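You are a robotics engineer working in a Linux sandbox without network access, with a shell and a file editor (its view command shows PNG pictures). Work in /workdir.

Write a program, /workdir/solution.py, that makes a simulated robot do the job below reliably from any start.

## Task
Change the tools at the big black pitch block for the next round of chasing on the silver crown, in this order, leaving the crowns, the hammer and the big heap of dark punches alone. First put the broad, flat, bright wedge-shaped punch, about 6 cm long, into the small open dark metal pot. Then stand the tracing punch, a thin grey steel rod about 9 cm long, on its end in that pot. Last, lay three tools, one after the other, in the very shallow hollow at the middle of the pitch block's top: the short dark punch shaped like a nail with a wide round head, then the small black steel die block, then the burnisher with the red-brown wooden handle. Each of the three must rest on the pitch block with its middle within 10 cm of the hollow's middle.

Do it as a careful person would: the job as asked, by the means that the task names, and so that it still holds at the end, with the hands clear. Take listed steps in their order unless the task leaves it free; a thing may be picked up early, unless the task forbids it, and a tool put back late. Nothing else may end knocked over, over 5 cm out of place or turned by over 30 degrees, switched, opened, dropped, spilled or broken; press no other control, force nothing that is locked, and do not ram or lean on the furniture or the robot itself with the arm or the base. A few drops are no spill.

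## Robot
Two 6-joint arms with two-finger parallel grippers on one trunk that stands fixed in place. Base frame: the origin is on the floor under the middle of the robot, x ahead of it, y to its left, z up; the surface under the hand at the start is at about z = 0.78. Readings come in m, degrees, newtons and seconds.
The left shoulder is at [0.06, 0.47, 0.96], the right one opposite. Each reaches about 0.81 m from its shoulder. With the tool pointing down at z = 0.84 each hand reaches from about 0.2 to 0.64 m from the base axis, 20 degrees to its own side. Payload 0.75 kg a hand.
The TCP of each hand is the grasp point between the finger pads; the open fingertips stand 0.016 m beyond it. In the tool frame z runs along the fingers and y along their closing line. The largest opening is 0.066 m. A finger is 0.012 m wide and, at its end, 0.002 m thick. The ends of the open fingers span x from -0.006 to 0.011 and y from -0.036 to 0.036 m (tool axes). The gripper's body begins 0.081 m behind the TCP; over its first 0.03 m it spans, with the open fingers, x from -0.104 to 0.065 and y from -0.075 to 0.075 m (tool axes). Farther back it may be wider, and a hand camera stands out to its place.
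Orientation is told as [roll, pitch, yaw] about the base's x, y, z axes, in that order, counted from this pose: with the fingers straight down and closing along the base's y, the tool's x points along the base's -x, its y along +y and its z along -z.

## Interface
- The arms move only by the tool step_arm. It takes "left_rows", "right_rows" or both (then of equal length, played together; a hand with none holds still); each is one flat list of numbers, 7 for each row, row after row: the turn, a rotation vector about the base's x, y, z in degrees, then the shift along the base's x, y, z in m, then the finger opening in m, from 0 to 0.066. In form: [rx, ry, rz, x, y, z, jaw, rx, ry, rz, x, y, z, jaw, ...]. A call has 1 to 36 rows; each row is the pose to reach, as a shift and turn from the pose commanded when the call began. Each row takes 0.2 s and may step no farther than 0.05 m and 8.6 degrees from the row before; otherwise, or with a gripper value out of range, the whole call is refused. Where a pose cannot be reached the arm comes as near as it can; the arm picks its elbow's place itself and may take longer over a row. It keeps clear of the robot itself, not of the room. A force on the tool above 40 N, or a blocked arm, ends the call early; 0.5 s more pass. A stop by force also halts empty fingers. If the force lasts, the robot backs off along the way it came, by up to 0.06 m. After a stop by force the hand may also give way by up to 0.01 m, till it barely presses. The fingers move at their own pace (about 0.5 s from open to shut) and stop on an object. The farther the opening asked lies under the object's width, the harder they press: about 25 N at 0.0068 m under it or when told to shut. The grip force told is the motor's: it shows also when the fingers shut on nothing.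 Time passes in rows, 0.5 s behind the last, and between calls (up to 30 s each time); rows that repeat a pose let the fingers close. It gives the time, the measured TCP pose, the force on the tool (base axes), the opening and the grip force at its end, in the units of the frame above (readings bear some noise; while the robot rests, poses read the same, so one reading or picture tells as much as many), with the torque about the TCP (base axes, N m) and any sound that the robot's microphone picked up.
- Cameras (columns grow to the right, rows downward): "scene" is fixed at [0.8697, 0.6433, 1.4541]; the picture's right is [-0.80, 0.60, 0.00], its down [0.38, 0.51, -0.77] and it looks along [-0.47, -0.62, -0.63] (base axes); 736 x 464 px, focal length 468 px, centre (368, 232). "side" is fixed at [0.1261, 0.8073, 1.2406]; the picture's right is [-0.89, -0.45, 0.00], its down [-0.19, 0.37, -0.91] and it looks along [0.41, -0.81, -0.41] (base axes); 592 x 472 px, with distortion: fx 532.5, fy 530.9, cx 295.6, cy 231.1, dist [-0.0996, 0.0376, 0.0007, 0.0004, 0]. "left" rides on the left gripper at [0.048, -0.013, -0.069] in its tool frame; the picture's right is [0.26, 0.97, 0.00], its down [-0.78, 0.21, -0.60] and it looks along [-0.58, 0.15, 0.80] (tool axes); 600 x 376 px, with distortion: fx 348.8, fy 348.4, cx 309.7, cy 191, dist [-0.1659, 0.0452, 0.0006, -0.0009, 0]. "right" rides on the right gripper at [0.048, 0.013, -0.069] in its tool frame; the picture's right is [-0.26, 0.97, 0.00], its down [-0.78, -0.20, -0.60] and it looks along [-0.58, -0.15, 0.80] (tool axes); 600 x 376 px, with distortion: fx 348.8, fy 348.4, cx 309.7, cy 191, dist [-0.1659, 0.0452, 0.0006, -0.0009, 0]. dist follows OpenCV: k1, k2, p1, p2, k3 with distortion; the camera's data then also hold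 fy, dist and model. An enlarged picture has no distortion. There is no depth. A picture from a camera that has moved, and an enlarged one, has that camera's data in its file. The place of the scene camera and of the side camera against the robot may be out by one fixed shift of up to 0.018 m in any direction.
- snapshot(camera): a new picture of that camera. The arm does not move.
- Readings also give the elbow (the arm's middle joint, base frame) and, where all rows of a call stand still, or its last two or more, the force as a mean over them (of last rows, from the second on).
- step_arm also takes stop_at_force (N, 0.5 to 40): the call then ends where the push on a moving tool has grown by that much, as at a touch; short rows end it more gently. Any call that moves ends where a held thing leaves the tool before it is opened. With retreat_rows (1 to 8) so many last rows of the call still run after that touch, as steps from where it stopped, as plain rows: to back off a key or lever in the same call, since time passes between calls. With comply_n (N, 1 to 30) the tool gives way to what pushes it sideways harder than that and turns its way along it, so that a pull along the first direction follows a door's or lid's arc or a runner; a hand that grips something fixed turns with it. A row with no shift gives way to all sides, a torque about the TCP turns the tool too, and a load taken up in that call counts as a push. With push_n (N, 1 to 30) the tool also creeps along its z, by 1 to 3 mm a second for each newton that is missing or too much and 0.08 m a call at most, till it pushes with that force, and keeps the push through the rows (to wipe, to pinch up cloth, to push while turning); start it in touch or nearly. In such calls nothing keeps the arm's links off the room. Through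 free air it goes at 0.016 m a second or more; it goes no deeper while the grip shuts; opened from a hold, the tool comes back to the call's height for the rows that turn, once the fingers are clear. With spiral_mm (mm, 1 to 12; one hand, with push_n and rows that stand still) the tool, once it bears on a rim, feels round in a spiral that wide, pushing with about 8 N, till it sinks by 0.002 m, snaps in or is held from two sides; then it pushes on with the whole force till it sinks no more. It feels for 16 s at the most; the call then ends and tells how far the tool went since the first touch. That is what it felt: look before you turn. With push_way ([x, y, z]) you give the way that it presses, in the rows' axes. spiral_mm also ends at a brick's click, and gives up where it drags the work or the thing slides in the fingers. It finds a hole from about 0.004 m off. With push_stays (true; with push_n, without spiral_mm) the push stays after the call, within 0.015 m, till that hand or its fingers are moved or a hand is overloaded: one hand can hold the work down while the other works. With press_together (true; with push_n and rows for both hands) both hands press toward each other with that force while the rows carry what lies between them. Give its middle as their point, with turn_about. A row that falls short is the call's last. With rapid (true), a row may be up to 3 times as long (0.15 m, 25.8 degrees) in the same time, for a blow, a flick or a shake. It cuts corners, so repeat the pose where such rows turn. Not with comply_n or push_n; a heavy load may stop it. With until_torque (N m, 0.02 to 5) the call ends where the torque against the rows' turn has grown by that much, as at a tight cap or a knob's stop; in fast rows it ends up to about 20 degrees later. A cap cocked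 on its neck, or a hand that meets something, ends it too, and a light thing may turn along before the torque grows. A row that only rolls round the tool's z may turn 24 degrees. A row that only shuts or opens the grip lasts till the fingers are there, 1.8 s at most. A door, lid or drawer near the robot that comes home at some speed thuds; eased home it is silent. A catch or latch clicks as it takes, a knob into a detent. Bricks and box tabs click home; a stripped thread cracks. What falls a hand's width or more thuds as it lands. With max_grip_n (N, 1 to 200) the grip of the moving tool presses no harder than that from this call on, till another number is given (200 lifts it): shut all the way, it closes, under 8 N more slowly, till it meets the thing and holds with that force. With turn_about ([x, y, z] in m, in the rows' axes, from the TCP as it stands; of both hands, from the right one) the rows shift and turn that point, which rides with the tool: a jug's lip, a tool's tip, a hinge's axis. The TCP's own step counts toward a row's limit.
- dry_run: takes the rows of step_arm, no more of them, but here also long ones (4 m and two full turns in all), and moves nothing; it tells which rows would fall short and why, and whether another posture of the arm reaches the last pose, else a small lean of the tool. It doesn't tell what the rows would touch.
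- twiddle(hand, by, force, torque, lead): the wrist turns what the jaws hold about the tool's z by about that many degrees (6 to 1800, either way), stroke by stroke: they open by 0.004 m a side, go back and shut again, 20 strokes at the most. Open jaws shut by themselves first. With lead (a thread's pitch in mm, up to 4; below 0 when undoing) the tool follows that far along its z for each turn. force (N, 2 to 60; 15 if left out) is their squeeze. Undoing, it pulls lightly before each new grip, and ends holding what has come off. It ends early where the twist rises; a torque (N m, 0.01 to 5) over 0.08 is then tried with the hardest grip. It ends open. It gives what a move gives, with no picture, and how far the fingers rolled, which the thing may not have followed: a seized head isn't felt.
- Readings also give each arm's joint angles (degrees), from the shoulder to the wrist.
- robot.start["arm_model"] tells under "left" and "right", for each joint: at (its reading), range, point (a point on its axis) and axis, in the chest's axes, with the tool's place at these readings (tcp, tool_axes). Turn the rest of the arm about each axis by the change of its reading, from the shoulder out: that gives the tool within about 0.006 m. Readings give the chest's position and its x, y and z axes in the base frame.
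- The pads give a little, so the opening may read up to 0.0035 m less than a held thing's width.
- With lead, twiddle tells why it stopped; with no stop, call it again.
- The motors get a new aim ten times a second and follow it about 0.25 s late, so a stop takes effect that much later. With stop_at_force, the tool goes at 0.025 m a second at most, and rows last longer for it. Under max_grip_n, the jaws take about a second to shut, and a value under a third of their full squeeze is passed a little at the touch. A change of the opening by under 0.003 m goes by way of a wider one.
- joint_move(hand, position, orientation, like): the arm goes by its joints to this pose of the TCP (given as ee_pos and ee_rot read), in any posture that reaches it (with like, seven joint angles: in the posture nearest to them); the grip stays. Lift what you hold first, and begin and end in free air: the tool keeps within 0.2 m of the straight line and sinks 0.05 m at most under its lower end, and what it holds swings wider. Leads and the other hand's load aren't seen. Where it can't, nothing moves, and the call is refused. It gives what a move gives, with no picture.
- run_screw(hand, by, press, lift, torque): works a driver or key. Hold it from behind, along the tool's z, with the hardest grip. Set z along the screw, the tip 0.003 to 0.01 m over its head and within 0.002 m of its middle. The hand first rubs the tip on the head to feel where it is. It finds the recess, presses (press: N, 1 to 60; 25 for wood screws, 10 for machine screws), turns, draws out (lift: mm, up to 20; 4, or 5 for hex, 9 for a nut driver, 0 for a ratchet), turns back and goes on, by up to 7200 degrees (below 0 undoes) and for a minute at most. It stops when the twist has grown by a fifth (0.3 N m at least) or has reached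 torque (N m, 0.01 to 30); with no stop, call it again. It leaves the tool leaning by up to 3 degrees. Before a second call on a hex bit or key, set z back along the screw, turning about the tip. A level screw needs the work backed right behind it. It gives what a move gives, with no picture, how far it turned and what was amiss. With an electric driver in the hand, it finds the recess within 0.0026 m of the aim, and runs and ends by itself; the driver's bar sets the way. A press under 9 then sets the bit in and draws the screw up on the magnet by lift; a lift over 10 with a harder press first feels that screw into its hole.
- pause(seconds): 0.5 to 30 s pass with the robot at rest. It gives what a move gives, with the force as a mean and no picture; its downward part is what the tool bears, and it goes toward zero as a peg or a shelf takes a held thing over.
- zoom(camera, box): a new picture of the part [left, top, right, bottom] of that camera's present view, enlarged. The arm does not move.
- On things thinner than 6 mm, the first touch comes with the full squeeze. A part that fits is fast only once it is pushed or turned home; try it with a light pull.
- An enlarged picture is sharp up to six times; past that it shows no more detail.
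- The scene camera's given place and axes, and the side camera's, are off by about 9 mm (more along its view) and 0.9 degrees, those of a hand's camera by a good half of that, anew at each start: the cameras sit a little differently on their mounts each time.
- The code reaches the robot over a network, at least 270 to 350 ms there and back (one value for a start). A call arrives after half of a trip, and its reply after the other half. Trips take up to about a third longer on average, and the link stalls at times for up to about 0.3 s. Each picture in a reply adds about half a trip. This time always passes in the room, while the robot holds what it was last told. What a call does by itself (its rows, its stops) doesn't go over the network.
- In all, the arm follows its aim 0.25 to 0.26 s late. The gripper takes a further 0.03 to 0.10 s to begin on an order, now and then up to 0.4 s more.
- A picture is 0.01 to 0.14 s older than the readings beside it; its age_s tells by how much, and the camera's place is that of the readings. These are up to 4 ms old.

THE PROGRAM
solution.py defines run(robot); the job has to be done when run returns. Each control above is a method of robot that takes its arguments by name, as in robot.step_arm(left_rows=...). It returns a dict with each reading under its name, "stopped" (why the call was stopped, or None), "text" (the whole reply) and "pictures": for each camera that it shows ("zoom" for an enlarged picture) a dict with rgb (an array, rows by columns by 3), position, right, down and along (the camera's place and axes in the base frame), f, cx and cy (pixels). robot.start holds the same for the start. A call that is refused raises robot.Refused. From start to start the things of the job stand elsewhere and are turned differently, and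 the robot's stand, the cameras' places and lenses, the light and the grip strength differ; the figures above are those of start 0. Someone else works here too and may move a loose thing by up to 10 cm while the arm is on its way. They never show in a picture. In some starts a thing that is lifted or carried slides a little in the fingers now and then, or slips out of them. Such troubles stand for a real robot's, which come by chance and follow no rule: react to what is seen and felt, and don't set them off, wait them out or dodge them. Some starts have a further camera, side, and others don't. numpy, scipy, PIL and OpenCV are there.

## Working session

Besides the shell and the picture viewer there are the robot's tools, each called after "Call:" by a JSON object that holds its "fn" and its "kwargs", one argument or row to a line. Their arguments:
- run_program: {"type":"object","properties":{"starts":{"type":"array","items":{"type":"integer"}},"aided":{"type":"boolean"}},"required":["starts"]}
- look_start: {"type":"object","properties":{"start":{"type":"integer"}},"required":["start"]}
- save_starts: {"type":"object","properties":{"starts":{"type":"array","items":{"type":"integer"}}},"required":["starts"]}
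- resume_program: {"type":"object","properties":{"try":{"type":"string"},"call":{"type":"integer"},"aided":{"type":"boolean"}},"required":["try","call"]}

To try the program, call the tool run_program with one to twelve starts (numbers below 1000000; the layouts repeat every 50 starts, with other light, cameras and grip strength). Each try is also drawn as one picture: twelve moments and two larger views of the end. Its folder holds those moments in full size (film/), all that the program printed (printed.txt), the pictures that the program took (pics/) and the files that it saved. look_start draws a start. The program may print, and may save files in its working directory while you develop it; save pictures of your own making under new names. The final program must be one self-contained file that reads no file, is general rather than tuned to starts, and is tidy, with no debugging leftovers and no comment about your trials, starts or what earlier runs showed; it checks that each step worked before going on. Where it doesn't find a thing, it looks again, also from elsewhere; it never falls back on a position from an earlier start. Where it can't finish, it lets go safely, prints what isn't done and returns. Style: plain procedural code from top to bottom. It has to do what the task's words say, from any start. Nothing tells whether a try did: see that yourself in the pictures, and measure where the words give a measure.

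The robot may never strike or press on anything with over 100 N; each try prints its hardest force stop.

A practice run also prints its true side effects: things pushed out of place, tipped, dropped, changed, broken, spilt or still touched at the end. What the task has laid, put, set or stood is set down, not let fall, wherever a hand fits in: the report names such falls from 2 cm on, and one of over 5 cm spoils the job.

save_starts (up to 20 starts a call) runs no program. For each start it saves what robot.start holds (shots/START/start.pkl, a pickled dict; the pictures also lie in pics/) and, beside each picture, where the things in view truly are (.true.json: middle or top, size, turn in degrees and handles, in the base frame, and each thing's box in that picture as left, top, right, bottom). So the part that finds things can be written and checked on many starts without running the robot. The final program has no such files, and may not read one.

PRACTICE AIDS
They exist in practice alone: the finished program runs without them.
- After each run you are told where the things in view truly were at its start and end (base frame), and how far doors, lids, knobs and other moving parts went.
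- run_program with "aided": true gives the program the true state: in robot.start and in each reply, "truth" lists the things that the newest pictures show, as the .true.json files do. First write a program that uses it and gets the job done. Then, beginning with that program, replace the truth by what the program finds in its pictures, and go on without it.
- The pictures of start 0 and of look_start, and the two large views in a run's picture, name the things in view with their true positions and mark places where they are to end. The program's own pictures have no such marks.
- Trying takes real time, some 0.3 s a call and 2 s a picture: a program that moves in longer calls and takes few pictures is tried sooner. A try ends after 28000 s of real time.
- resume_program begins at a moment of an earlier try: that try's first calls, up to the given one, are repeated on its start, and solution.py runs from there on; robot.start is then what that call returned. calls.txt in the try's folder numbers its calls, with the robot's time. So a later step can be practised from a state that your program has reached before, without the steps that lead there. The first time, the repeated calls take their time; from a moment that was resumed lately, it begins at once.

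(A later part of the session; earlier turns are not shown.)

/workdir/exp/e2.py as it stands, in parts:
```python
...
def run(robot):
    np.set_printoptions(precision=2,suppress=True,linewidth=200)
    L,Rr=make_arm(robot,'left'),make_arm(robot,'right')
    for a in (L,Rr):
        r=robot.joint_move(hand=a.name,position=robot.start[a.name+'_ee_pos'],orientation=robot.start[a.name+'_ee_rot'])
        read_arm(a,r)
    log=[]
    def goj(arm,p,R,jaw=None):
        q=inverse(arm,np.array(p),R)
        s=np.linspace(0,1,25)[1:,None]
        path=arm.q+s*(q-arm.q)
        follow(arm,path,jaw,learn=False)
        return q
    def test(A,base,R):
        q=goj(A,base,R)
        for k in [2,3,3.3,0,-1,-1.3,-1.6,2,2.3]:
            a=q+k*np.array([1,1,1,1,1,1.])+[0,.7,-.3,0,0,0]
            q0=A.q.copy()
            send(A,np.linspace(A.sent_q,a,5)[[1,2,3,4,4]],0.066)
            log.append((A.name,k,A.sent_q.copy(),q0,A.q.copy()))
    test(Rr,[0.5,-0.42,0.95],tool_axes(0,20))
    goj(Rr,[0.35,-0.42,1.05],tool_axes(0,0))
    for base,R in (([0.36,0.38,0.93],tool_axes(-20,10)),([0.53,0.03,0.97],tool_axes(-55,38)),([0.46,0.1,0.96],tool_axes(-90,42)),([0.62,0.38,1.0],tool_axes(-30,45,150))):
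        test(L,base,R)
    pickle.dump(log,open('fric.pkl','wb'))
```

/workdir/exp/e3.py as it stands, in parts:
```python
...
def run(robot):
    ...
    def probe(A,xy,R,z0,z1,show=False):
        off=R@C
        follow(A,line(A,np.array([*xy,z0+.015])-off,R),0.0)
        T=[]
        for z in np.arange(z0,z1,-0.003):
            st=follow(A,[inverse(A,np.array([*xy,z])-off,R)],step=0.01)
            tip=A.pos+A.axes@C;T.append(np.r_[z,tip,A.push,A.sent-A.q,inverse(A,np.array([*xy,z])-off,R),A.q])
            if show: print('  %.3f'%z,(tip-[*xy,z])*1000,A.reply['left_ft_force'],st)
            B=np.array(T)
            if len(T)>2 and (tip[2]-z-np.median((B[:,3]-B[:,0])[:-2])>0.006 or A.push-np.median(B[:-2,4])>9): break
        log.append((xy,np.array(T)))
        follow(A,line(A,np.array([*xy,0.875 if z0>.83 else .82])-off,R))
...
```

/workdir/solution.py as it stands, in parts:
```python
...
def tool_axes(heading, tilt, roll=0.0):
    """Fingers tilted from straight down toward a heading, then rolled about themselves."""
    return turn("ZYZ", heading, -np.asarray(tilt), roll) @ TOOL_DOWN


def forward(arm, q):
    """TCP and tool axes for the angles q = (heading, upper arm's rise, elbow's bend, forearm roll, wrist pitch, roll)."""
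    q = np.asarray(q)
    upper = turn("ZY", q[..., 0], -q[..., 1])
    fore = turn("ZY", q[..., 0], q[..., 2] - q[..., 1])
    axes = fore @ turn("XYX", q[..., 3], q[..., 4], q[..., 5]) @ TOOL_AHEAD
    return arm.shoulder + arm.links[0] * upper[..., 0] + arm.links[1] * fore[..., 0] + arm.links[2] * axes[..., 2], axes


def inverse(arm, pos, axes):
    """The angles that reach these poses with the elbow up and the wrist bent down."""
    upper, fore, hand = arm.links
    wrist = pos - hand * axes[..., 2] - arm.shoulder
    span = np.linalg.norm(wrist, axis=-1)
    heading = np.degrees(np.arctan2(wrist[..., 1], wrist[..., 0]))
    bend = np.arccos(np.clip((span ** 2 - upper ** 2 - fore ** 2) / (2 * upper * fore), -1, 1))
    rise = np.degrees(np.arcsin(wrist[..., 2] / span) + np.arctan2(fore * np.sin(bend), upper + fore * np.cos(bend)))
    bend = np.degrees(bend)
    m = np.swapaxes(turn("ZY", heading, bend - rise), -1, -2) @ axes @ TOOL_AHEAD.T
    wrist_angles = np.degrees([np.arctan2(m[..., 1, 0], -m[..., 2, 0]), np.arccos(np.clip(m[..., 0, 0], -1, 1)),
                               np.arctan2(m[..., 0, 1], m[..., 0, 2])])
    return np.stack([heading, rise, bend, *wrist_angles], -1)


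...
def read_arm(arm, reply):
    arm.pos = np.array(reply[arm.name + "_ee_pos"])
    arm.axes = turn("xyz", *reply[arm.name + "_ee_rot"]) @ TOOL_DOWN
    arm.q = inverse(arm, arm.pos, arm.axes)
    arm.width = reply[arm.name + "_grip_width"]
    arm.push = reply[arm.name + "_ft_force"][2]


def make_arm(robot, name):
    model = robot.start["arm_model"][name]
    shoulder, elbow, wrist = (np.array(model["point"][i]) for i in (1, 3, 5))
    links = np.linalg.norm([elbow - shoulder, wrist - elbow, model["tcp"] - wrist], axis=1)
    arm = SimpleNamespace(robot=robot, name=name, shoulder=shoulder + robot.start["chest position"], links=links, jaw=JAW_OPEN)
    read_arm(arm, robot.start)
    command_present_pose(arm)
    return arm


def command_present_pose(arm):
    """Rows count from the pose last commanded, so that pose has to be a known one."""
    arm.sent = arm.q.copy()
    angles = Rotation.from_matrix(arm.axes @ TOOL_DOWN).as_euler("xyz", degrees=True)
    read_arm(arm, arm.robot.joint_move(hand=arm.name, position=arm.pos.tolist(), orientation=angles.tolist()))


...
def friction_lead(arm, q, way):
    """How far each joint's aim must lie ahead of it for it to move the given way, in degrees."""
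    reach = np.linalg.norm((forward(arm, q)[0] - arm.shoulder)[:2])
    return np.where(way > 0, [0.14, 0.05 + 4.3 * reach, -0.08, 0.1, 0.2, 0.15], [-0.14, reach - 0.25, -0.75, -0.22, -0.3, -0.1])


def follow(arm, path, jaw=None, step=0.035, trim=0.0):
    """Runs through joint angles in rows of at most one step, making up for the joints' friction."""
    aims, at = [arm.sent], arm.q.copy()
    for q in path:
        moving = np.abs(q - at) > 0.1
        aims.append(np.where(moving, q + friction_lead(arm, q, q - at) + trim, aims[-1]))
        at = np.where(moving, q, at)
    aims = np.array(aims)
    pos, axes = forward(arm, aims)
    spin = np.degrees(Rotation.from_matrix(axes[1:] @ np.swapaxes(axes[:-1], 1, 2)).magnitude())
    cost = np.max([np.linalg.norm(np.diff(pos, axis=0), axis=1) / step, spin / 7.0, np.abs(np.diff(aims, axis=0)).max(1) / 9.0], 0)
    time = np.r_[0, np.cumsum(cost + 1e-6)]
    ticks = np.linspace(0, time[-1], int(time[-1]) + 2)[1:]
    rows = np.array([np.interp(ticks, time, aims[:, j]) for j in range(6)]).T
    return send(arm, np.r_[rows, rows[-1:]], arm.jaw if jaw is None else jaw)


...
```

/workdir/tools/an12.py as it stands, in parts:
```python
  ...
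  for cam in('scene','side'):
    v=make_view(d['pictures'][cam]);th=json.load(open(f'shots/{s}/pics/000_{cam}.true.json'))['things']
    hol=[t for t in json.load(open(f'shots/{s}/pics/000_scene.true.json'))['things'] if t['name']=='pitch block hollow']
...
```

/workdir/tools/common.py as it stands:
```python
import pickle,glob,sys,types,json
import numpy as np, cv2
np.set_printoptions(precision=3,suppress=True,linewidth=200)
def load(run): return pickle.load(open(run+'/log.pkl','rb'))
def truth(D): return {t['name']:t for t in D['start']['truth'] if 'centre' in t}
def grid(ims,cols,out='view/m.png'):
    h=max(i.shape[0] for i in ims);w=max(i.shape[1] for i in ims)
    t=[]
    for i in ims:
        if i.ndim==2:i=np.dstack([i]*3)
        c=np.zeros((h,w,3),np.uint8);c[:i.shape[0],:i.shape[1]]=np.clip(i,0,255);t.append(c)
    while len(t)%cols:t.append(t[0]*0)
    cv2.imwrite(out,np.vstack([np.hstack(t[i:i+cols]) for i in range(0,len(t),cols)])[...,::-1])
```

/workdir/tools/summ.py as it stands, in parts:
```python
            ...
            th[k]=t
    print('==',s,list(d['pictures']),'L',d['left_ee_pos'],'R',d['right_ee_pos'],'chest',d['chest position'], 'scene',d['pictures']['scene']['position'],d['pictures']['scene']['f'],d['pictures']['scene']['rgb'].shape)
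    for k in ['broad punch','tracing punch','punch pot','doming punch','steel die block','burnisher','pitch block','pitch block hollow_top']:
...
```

```bash
cd /workdir; cp src/a_motion.py tools/old_a.py; cp src/b_vision.py tools/old_b.py
cat > src/a_motion.py <<'E'
"""Changes the chasing tools at the pitch block: two punches into the pot, three tools into the hollow."""
from types import SimpleNamespace

import cv2
import numpy as np
from scipy import ndimage
from scipy.optimize import least_squares, minimize
from scipy.spatial.transform import Rotation

UP = np.array([0.0, 0.0, 1.0])
TOOL_DOWN = np.diag([-1.0, 1.0, -1.0])
TOOL_AHEAD = np.array([[0.0, 0.0, 1.0], [0.0, 1.0, 0.0], [-1.0, 0.0, 0.0]])
JOINT_LOW = np.array([-120.0, 12.0, 16.0, -125.0, 14.0, -168.0])
JOINT_HIGH = np.array([120.0, 150.0, 150.0, 125.0, 119.0, 168.0])
JAW_OPEN = 0.066
FINGERTIP = np.array([0.0025, 0.0, 0.016])


# ---------------------------------------------------------------- arms

def turn(names, *degrees):
    """Rotation matrices for turns about the named axes, each about the axis as turned so far."""
    result = np.eye(3)
    for name, angle in zip(names, degrees):
        i = "xyz".index(name)
        j, k = (i + 1) % 3, (i + 2) % 3
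        cos, sin = np.cos(np.radians(angle)), np.sin(np.radians(angle))
        step = np.zeros(np.shape(angle) + (3, 3))
        step[..., i, i], step[..., j, j], step[..., k, k], step[..., k, j], step[..., j, k] = 1, cos, cos, sin, -sin
        result = result @ step
    return result


def turned(axes, vectors):
    return (axes @ np.asarray(vectors)[..., None])[..., 0]


def back(axes):
    return np.swapaxes(axes, -1, -2)


def length(vectors):
    return np.linalg.norm(vectors, axis=-1)


def combinations(*choices):
    return [grid.ravel() for grid in np.meshgrid(*choices, indexing="ij")]


def tool_axes(heading, tilt, roll=0.0):
    """Fingers tilted from straight down toward a heading, then rolled about themselves."""
    return turn("zyz", heading, -np.asarray(tilt), roll) @ TOOL_DOWN


def forward(arm, q):
    """TCP and tool axes for the angles q = (heading, upper arm's rise, elbow's bend, forearm roll, wrist pitch, roll)."""
    upper = turn("zy", q[..., 0], -q[..., 1])
    fore = upper @ turn("y", q[..., 2])
    axes = fore @ turn("xyx", q[..., 3], q[..., 4], q[..., 5]) @ TOOL_AHEAD
    return arm.shoulder + arm.links[0] * upper[..., 0] + arm.links[1] * fore[..., 0] + arm.links[2] * axes[..., 2], axes


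def inverse(arm, pos, axes):
    """The angles that reach these poses with the elbow up and the wrist bent down."""
    upper, fore, hand = arm.links
    wrist = pos - hand * axes[..., 2] - arm.shoulder
    span = length(wrist)
    heading = np.degrees(np.arctan2(wrist[..., 1], wrist[..., 0]))
    bend = np.arccos(np.clip((span ** 2 - upper ** 2 - fore ** 2) / (2 * upper * fore), -1, 1))
    rise = np.degrees(np.arcsin(wrist[..., 2] / span) + np.arctan2(fore * np.sin(bend), upper + fore * np.cos(bend)))
    bend = np.degrees(bend)
    m = back(turn("zy", heading, bend - rise)) @ axes @ TOOL_AHEAD.T
    wrist_angles = np.degrees([np.arctan2(m[..., 1, 0], -m[..., 2, 0]), np.arccos(np.clip(m[..., 0, 0], -1, 1)),
                               np.arctan2(m[..., 0, 1], m[..., 0, 2])])
    return np.stack([heading, rise, bend, *wrist_angles], -1)


def joint_margin(q):
    return np.minimum(q - JOINT_LOW, JOINT_HIGH - q).min(-1)


def make_arm(robot, name):
    """An arm's state. Its errors are six joint offsets, then the turn and the shift of its camera; calibrate finds them."""
    model, pic = robot.start["arm_model"][name], robot.start["pictures"][name]
    shoulder, elbow, wrist = (np.array(model["point"][i]) for i in (1, 3, 5))
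    arm = SimpleNamespace(robot=robot, name=name, side=1 if name == "left" else -1, shoulder=shoulder + robot.start["chest position"],
                          links=length([elbow - shoulder, wrist - elbow, model["tcp"] - wrist]), errors=np.zeros(12),
                          jaw=JAW_OPEN, held=None)
    read_arm(arm, robot.start)
    arm.camera_axes = arm.axes.T @ np.array([pic["right"], pic["down"], pic["along"]]).T
    arm.camera_told = arm.axes.T @ (pic["position"] - arm.pos)
    arm.camera_pos = arm.camera_told
    command_present_pose(arm)
    return arm


def read_arm(arm, reply):
    axes = turn("zyx", *reply[arm.name + "_ee_rot"][::-1]) @ TOOL_DOWN
    arm.told = inverse(arm, np.array(reply[arm.name + "_ee_pos"]), axes)
    arm.width = reply[arm.name + "_grip_width"]
    arm.push = reply[arm.name + "_ft_force"][2]
    correct_arm(arm)


def correct_arm(arm):
    arm.q = arm.told + arm.errors[:6]
    arm.pos, arm.axes = forward(arm, arm.q)


def command_present_pose(arm):
    """Rows count from the pose last commanded, so that pose has to be a known one."""
    arm.sent = arm.told.copy()
    pos, axes = forward(arm, arm.sent)
    angles = Rotation.from_matrix(axes @ TOOL_DOWN).as_euler("xyz", degrees=True)
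    read_arm(arm, arm.robot.joint_move(hand=arm.name, position=pos.tolist(), orientation=angles.tolist()))


def send(arm, aims, jaw):
    """Plays joint aims as rows. Returns whether all of them ran."""
    for first in range(0, len(aims), 36):
        part = aims[first:first + 36]
        (pos, axes), (from_pos, from_axes) = forward(arm, part), forward(arm, arm.sent)
        spin = Rotation.from_matrix(axes @ from_axes.T).as_rotvec(degrees=True)
        rows = np.c_[spin, pos - from_pos, np.full(len(pos), jaw)]
        reply = arm.robot.step_arm(**{arm.name + "_rows": rows.ravel().tolist()})
        read_arm(arm, reply)
        arm.jaw, arm.sent = jaw, part[-1]
        if reply["stopped"] or any("out of reach" in key for key in reply):
            print("The %s arm stopped: %s" % (arm.name, reply["stopped"] or "out of reach"))
            command_present_pose(arm)
            return False
    return True


def friction_lead(arm, q, way):
    """How far each joint's aim must lie ahead of it for it to move the given way, in degrees."""
    reach = length((forward(arm, q)[0] - arm.shoulder)[:2])
    return np.where(way > 0, [0.14, 0.05 + 4.3 * reach, 0.0, 0.15, 0.3, 0.15], [-0.14, reach - 0.4, -0.75, -0.25, -0.45, -0.15])


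def follow(arm, path, jaw=None, step=0.035):
    """Runs through joint angles in rows of at most one step, making up for the joints' friction."""
    aims, at = [arm.sent], arm.q
    for q in path:
        moving = np.abs(q - at) > 0.1
        aims.append(np.where(moving, q - arm.errors[:6] + friction_lead(arm, q, q - at), aims[-1]))
        at = np.where(moving, q, at)
    aims = np.array(aims)
    pos, axes = forward(arm, aims)
    spin = np.degrees(Rotation.from_matrix(axes[1:] @ back(axes[:-1])).magnitude())
    cost = np.max([length(np.diff(pos, axis=0)) / step, spin / 7.0, np.abs(np.diff(aims, axis=0)).max(1) / 9.0], 0)
    time = np.r_[0, np.cumsum(cost + 1e-6)]
    ticks = np.linspace(0, time[-1], int(time[-1]) + 2)[1:]
    rows = np.array([np.interp(ticks, time, aims[:, j]) for j in range(6)]).T
    return send(arm, np.r_[rows, rows[-1:]], arm.jaw if jaw is None else jaw)


def go_straight(arm, pos, axes, jaw=None, step=0.02):
    share = np.linspace(0, 1, 11)[1:, None]
    spin = Rotation.from_matrix(axes @ arm.axes.T).as_rotvec()
    path = inverse(arm, arm.pos + share * (pos - arm.pos), Rotation.from_rotvec(share * spin).as_matrix() @ arm.axes)
    return follow(arm, np.clip(path, JOINT_LOW - 4, JOINT_HIGH + 4), jaw, step)


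def set_jaw(arm, jaw):
    return send(arm, np.array([arm.sent] * 4), jaw)
E
cat > src/b_vision.py <<'E'


# ---------------------------------------------------------------- shapes

BENCH = 0.78
HOLLOW = 0.843
BLOCK_TOP = 0.851
POT_RADIUS, POT_HEIGHT, POT_DEPTH = 0.031, 0.055, 0.051
ROUND = [(1, 0.2), (0.85, 0.57), (0.57, 0.85), (0.2, 1)]
SQUARE = [(1, 0.65), (0.75, 1)]
BLOCK_RADII = np.array([201, 200, 196, 194, 196, 200, 206, 215, 226, 240, 259, 274, 270, 254, 245, 243, 246, 254, 262,
                        274, 290, 304, 308, 301, 290, 276, 264, 238, 208, 196, 199, 207, 207, 206, 205, 204, 201]) / 1000
BLOCK_INSETS, BLOCK_LEVELS = np.array([0, 0.0005, 0.005, 0.016, 0.034, 0.06]), np.array([BENCH, 0.803, 0.815, 0.83, 0.841, BLOCK_TOP])


def loft(sections, corners, droop=0.0):
    """A lying tool's surface as rings of points, from (place along it, half width, half height) in mm; its tip is at +x."""
    ring = np.array([(a * y, b * z) for y, z in corners for a in (-1, 1) for b in (-1, 1)])
    rings = np.array([np.c_[np.full(len(ring), x), ring * (w, h)] for x, w, h in sections]) / 1000
    return rings @ turn("y", droop).T


def pot_rings():
    """The pot's outside about the middle of its rim."""
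    rim = turn("z", np.arange(0, 360, 10))[:, :, 0] * (POT_RADIUS + 0.002)
    return np.array([rim, rim - POT_HEIGHT * UP])


def block_rings():
    """The pitch block as upright sections that run outward from the middle of its hollow."""
    radii = np.c_[BLOCK_RADII[:, None] - BLOCK_INSETS, np.zeros(len(BLOCK_RADII))]
    spokes = turn("z", np.linspace(0, 360, len(BLOCK_RADII)))[:, None, :, 0]
    return spokes * radii[..., None] + np.r_[BLOCK_LEVELS, HOLLOW][:, None] * UP


SHAPES = {
    "pot": pot_rings(),
    "broad punch": loft([(-31, 6, 2.5), (-29, 9.5, 4.5), (-27, 7.5, 3), (-3, 6.8, 3), (12, 8.6, 2), (31, 9.3, 0.7)], SQUARE, 2),
    "tracing punch": loft([(-40, 3, 2.5), (-38, 5.3, 4.5), (-35, 4, 3), (15, 3.9, 3), (40, 3, 1)], SQUARE, 2),
    "nail punch": loft([(-14.5, 2, 2), (-12.8, 5.5, 5.5), (-10.5, 7.6, 7.6), (-7.5, 3.5, 3.5), (5, 3.5, 3.5), (14.5, 1.7, 1.7)], ROUND, 12),
    "die block": loft([(-11.5, 8.3, 6.8), (-10.3, 9.5, 8), (10.3, 9.5, 8), (11.5, 8.3, 6.8)], SQUARE),
    "burnisher": loft([(-78.5, 5, 5), (-73, 10, 10), (-45, 10, 10), (13, 7, 7)], ROUND, 3),
}


def placed(rings, pose):
    """Points of a shape that lies at pose = (x, y, z, yaw)."""
    return rings @ turn("z", pose[3]).T + pose[:3]


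def inside_block(block, points):
    """How far points lie inside the block's outline, seen from above; below zero outside it."""
    offset = points[..., :2] - block[:2]
    angle = np.degrees(np.arctan2(offset[..., 1], offset[..., 0])) - block[3]
    return np.interp(angle % 360, np.linspace(0, 360, len(BLOCK_RADII)), BLOCK_RADII) - length(offset)


def in_hollow(block, points):
    return (np.abs((points[..., :2] - block[:2]) @ turn("z", block[3])[:2, :2]) < (0.045, 0.085)).all(-1)


def ground(block, points):
    """The height of the bench or the block under points."""
    return np.where(in_hollow(block, points), HOLLOW, np.interp(inside_block(block, points), BLOCK_INSETS, BLOCK_LEVELS))


# ---------------------------------------------------------------- pictures

def take_view(arm):
    return make_view(arm, arm.robot.snapshot(camera=arm.name)["pictures"][arm.name])


def make_view(arm, pic):
    """A hand camera's picture with the joint readings that go with it."""
    axes = np.array([pic["right"], pic["down"], pic["along"]]).T @ arm.camera_axes.T
    view = SimpleNamespace(arm=arm, told=inverse(arm, pic["position"] - axes @ arm.camera_told, axes), jaw=arm.width,
                           rgb=pic["rgb"].astype(np.float32), dist=np.array(pic["dist"]) * [1, 1, 0, 0, 0],
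                           matrix=np.array([[pic["f"], 0, pic["cx"] - 0.5], [0, pic["fy"], pic["cy"] - 0.5], [0, 0, 1]]))
    correct_view(view)
    return view


def camera_pose(arm, told, errors):
    pos, axes = forward(arm, told + errors[:6])
    return pos + axes @ (arm.camera_pos + errors[9:] / 1000), axes @ turn("xyz", *errors[6:9]) @ arm.camera_axes


def correct_view(view):
    """Brings a view's camera pose up to date with the calibration, and masks the fingers out."""
    view.pos, view.axes = camera_pose(view.arm, view.told, view.arm.errors)
    pos, axes = forward(view.arm, view.told + view.arm.errors[:6])
    hidden = sum(fill(project(view, pos + finger_rings(view.jaw, side) @ axes.T), view.rgb.shape[:2]) for side in (-1, 1))
    view.clear = 1 - cv2.dilate((hidden > 0).astype(np.float32), disc(6))


def finger_rings(jaw, side):
    return FINGERTIP + np.array([[(x * (0.005 + 0.25 * b), side * (jaw / 2 + y * (0.002 + 0.45 * b)), -b) for x in (-1, 1) for y in (0, 1)]
                                 for b in np.arange(0, 0.075, 0.01)])


def project(view, points):
    """Pixels of points; those behind or far beside the camera land outside the picture."""
    local = (points - view.pos) @ view.axes
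    flat = np.clip(local[..., :2] / np.maximum(local[..., 2:], 1e-6), -3, 3)
    r2 = np.minimum((flat ** 2).sum(-1, keepdims=True), 2.0)
    return flat * (1 + view.dist[0] * r2 + view.dist[1] * r2 ** 2) * np.diag(view.matrix)[:2] + view.matrix[:2, 2]


def onto(view, points, z):
    """Where the camera's lines of sight through these points meet a level plane."""
    return view.pos[:2] + (points[..., :2] - view.pos[:2]) * (z - view.pos[2]) / (points[..., 2:] - view.pos[2])


def sample(view, image, points):
    return cv2.remap(image, project(view, points).astype(np.float32), None, cv2.INTER_LINEAR)


def level_grid(centre, half, z, cell):
    steps = np.arange(-half, half, cell)
    return np.stack(np.broadcast_arrays(centre[0] + steps, centre[1] + steps[:, None], z), -1)


def disc(radius):
    size = 2 * max(int(round(radius)), 1) + 1
    return cv2.getStructuringElement(cv2.MORPH_ELLIPSE, (size, size))


def fill(rings, size):
    """The silhouette of a shape whose rings are given in pixels."""
    fine = (np.clip(rings, -3000, 3000) * 2 + 0.5) * 16
    canvas = np.zeros(np.multiply(size, 2), np.uint8)
    for pair in np.concatenate([fine[:-1], fine[1:]], 1).astype(np.int32):
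        cv2.fillConvexPoly(canvas, cv2.convexHull(pair), 255, cv2.LINE_8, 4)
    return cv2.resize(canvas, tuple(size[::-1]), interpolation=cv2.INTER_AREA).astype(np.float32) / 255


def cue(view, name, on_block):
    """How much each pixel looks like the thing: red for the handle, darker than the bench, or yellower than the pitch."""
    red, green, blue = np.moveaxis(np.log(view.rgb + 8), -1, 0)
    if name == "burnisher":
        return (red - green) / 0.4
    if on_block:
        return ((red + green) / 2 - blue) / 0.1
    return -np.sqrt(view.rgb.mean(-1) / 255) / 0.3


def likeness(shape, image):
    """The correlation of a silhouette with a cue, lessened where the cue's contrast is faint."""
    if len(shape) < 20:
        return 0.0
    shape, image = shape - shape.mean(), image - image.mean()
    return float(shape @ image / (np.sqrt((shape @ shape) * (image @ image + 0.03 * len(image))) + 1e-9))


def fit_silhouette(view, image, shape_at, start, steps, cost=lambda values: 0.0):
    """Varies the values that place a shape till it covers the cue best. Returns likeness, values and the share in sight."""
    points = shape_at(start)
    band = min(0.005 * view.matrix[0, 0] / length(points.mean((0, 1)) - view.pos), 14)
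    pixels = project(view, points).reshape(-1, 2)
    low = np.clip(pixels.min(0) - 3 * band - 4, -40, 700).astype(int)
    size = (np.clip(pixels.max(0) + 3 * band + 4, -39, 701).astype(int) - low)[::-1]
    image, clear = (cv2.warpAffine(a, np.c_[np.eye(2), -low], tuple(size[::-1].tolist())) for a in (image, view.clear))
    draw = lambda values: fill(project(view, shape_at(values)) - low, size)
    near = (cv2.dilate(draw(start), disc(band)) > 0.5) & (clear > 0.99)
    result = minimize(lambda values: cost(values) - likeness(draw(values)[near], image[near]), start, method="Nelder-Mead",
                      options=dict(initial_simplex=np.r_[[start], start + steps], maxfev=28 * len(start), xatol=1, fatol=2e-4))
    shape = draw(result.x)
    return -result.fun, result.x, shape[clear > 0.99].sum() / max(shape.sum(), 1)


def likely_poses(view, image, rings, grid, allowed, count):
    """The best matches of a lying shape's silhouette on a level grid, over all yaws."""
    weight = ((sample(view, view.clear, grid) > 0.99) & allowed & (length(grid - view.pos) < 0.6)).astype(np.float32)
    if weight.sum() < 50:
        return []
    plan, cell, middle = sample(view, image, grid) * weight, grid[0, 1, 0] - grid[0, 0, 0], np.median(grid[weight > 0], 0)
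    offset = (rings[..., 0].max() + rings[..., 0].min()) / 2 * np.array([1, 0, 0])
    best, yaws = np.zeros_like(plan), np.zeros_like(plan)
    for yaw in np.arange(0, 180, min(0.8 / np.ptp(rings[..., 0]), 30)):
        outline = (onto(view, placed(rings - offset, np.r_[middle, yaw]), middle[2]) - middle[:2]) / cell
        half = int(min(np.abs(outline).max(), 70) + 0.005 / cell) + 1
        shape = fill(outline + half, (2 * half + 1,) * 2)
        near = cv2.dilate((shape > 0.3).astype(np.float32), disc(0.005 / cell))
        count_near, count_in, sum_near, sum_in, squares = (
            cv2.filter2D(a, -1, b, borderType=cv2.BORDER_CONSTANT) + 1e-3
            for a, b in ((weight, near), (weight, shape), (plan, near), (plan, shape), (plan * plan, near)))
        spread = (count_in - count_in ** 2 / count_near) * (squares - sum_near ** 2 / count_near + 0.03 * count_near)
        score = (sum_in - count_in * sum_near / count_near) / np.sqrt(np.maximum(spread, 1e-3))
        score = np.where((count_in > 0.7 * shape.sum()) & (count_near > 0.6 * near.sum()), score, 0)
        yaws, best = np.where(score > best, yaw, yaws), np.maximum(score, best)
    peaks = np.argwhere((best == ndimage.maximum_filter(best, int(0.04 / cell))) & (best > 0.35))
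    peaks = sorted(map(tuple, peaks), key=lambda peak: -best[peak])[:count]
    return [[np.r_[grid[peak] - turn("z", yaw) @ offset, yaw] for yaw in (yaws[peak], yaws[peak] + 180)] for peak in peaks]


def fit_lying(view, image, name, starts):
    """Fits a lying thing from the better of some starting poses. Returns likeness, pose and the share in sight."""
    rings, z = SHAPES[name], starts[0][2]

    def refine(pose):
        steps = np.array([[0.002, 0, 0, 0], [0, 0.002, 0, 0], [*(pose[:3] - view.pos) * 0.03, 0], [0, 0, 0, 0.25 / np.ptp(rings[..., 0])]])
        return fit_silhouette(view, image, lambda p: placed(rings, p), pose, steps, lambda p: (max(abs(p[2] - z) - 0.014, 0) / 0.03) ** 2)

    return refine(max(map(refine, starts), key=lambda fit: fit[0])[1])


def fit_rim(view, middle):
    """Fits the inner edge of the pot's rim. Returns the share of it that was found, and its middle."""
    spokes = turn("z", np.arange(0, 360, 4))[:, :, 0]
    light = cv2.GaussianBlur(np.log(view.rgb.mean(-1) + 10), (0, 0), 0.6)
    z = middle[2]
    for reach in (0.006, 0.004, 0.003):
        points = middle + spokes[:, None] * (POT_RADIUS + np.arange(-reach, reach, 0.0002))[:, None]
        rise = ndimage.gaussian_filter1d(sample(view, light, points), 1.5, axis=1, order=1, mode="nearest")
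        first = np.argmax((rise > 0.55 * rise.max(1, keepdims=True)) & (rise >= np.roll(rise, -1, 1)), 1)
        seen = (sample(view, view.clear, points).min(1) > 0.99) & (rise.max(1) > 0.012)
        if seen.sum() < 15:
            return 0.0, middle
        edge = points[np.arange(len(spokes)), first][seen]
        misses = lambda m: length(onto(view, edge, m[2]) - m[:2]) - POT_RADIUS
        middle = least_squares(lambda m: np.r_[misses(m), (m[2] - z) * 0.02], middle, loss="cauchy", f_scale=0.0004).x
    return np.sum(np.abs(misses(middle)) < 0.0009) / len(spokes), middle


def detect(block, view, name, on_block, centre, half):
    """Seeks a thing within a square of the bench or of the block's top. Returns its likeness and pose."""
    rings = SHAPES[name]
    z = (BLOCK_TOP if on_block else BENCH) - rings[..., 2].min()
    grid = level_grid(centre, half + 0.6 * np.ptp(rings[..., 0]), z, 0.002 if half > 0.1 else 0.0012)
    inside = inside_block(block, grid)
    image = cue(view, name, on_block)
    best = 0.0, None
    for starts in likely_poses(view, image, rings, grid, inside > 0.005 if on_block else inside < 0.01, 3 if half > 0.1 else 2):
        if name == "die block":
            starts[1][3] -= 90
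        score, pose, seen = fit_lying(view, image, name, starts[:1] if name == "pot" else starts)
        if score > best[0] and seen > 0.8:
            best = score, pose
    if name == "pot" and best[0] > 0.5:
        share, middle = fit_rim(view, best[1][:3])
        return (best[0], np.r_[middle, 0]) if share > 0.45 else (0.0, None)
    return best


def find_fingertips(arm, views):
    """Places the camera against the fingertips, which are the pixels that stay dark in all of the open hand's views."""
    grey = np.max([view.rgb.mean(-1) for view in views], 0)
    pixels = np.stack(np.indices(grey.shape)[::-1], -1).reshape(-1, 1, 2).astype(np.float32)
    flat = cv2.undistortPoints(pixels, views[0].matrix, views[0].dist).reshape(grey.shape + (2,))
    sight = np.dstack([flat, np.ones_like(grey)]) @ arm.camera_axes.T
    sight /= sight[..., 2:]
    labels, _ = ndimage.label(grey < 0.55 * np.percentile(grey, 85))
    tips = []
    for side, corner in ((-1, labels[-100:, :100]), (1, labels[-100:, -100:])):
        finger = sight[labels == np.bincount(corner.ravel(), minlength=2)[1:].argmax() + 1]
        tips.append(finger[np.argmax(finger[:, 0] - 0.5 * side * finger[:, 1])])
    found = FINGERTIP + (0.005, 0, 0) - np.mean(tips, 0) * views[0].jaw / max(tips[1][1] - tips[0][1], 0.01)
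    if length(found - arm.camera_told) < 0.014:
        arm.camera_pos = found
    for view in views:
        correct_view(view)


def find_block(views, block=None):
    """Fits the block's outline to the dark parts of the views. Returns the middle of its hollow and its yaw as a pose."""
    darks = [np.tanh((0.55 - view.rgb.mean(-1) / np.percentile(view.rgb.mean(-1), 95)) * 8).astype(np.float32) for view in views]
    if block is None:
        grid, around = level_grid((0.55, 0), 0.6, 0.81, 0.006), level_grid((0, 0), 0.363, 0.81, 0.006)
        weights = [sample(view, view.clear, grid) / length(grid - view.pos) ** 4 for view in views]
        plan = sum(sample(view, dark, grid) * w for view, dark, w in zip(views, darks, weights)) / (sum(weights) + 2)
        matches = []
        for yaw in range(0, 360, 6):
            inside = inside_block(np.array([0, 0, 0, yaw]), around)
            score = cv2.filter2D(plan, -1, np.sign(inside) * (np.abs(inside) < 0.03), borderType=cv2.BORDER_CONSTANT)
            matches.append((score.max(), *grid.reshape(-1, 3)[score.argmax(), :2], 0, yaw))
        block = np.array(max(matches)[1:])
    rings = block_rings()
    for band in (12, 6):
        draw = lambda view, pose: fill(project(view, placed(rings, pose)) / 2, np.array(view.clear.shape) // 2)
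        edges = [(cv2.morphologyEx(draw(view, block), cv2.MORPH_GRADIENT, disc(band)) > 0.5) & (view.clear[::2, ::2] > 0) for view in views]
        misfit = lambda p: -sum(draw(view, np.insert(p, 2, 0))[edge] @ dark[::2, ::2][edge] for view, edge, dark in zip(views, edges, darks))
        start = np.delete(block, 2)
        block = np.insert(minimize(misfit, start, method="Nelder-Mead", options=dict(
            initial_simplex=np.r_[[start], start + np.diag([0.006, 0.006, 2])], maxfev=60)).x, 2, 0)
    return block
E
cat > tools/dev.py <<'E'
import sys;sys.path.insert(0,'tools')
from common import *
import time
for f in sorted(glob.glob('src/*.py')): exec(open(f).read())
NAMES={'pot':'punch pot','broad punch':'broad punch','tracing punch':'tracing punch','nail punch':'doming punch','die block':'steel die block','burnisher':'burnisher'}
class Fake:
    def __init__(s,start): s.start=start
    def joint_move(s,**k): return s.start
def old_views(run):
    D=load(run);rb=Fake(D['start']);arms={h:make_arm(rb,h) for h in('left','right')}
    V=[]
    for l in D['log']:
        if l['kind']=='snap':
            v=make_view(arms[l['h']],l['pic']);v.tag=l['tag'];V.append(v)
    T=truth(D);hol=np.array([t['top'] for t in D['start']['truth'] if t['name']=='pitch block hollow'][0])
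    return arms,V,T,hol
def outline(im,m,col=(255,0,0)):
    cs,_=cv2.findContours((m>.5).astype(np.uint8),cv2.RETR_LIST,cv2.CHAIN_APPROX_NONE);im=np.ascontiguousarray(np.clip(im,0,255).astype(np.uint8));cv2.drawContours(im,cs,-1,col,1);return im
E
cat > tools/t1.py <<'E'
exec(open('tools/dev.py').read())
ims=[]
for run in sorted(glob.glob('runs/004_start*')):
    arms,V,T,hol=old_views(run)
    for h in arms: find_fingertips(arms[h],[v for v in V if v.arm.name==h and v.tag in('mid','burn')]);print((arms[h].camera_pos-arms[h].camera_told)*1000)
    for v in V: correct_view(v)
    S=[v for v in V if v.tag in('both','mid')]
    t=time.time();b=find_block(S);print(run,b-np.r_[hol[:2],0,0],time.time()-t)
    for v in (S[1],S[3],S[-1]):
        ims.append(outline(outline(v.rgb,v.clear),fill(project(v,placed(block_rings(),b)),v.clear.shape),(0,255,0)))
grid(ims[:9],3)
E
python tools/t1.py
```

```text
[ 0.514 -1.883 -2.477]
[-2.337 -1.148  6.667]
runs/004_start0 [-0.018 -0.021  0.    -9.541] 1.2145886421203613
[ 1.793 -2.168 -6.195]
[-7.297  0.526  4.764]
runs/004_start1 [-0.013  0.006  0.    -4.434] 1.2728767395019531
[-3.007 -0.832 -2.791]
[-2.694  4.377  2.032]
runs/004_start12 [ -0.074  -0.042   0.    209.178] 1.6888680458068848
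[-7.927  3.509  1.55 ]
[-1.11   3.419 -1.967]
runs/004_start2 [-0.011 -0.003  0.    -3.271] 1.7179572582244873
[ 6.221 -1.293 -4.006]
[-0.979 -1.47   4.445]
runs/004_start7 [-0.004  0.003  0.    -3.618] 1.7079660892486572
[-1.269 -1.432  9.359]
[-3.579 -1.403 -5.397]
runs/004_start9 [-0.007  0.002  0.    -2.461] 1.5419912338256836
```

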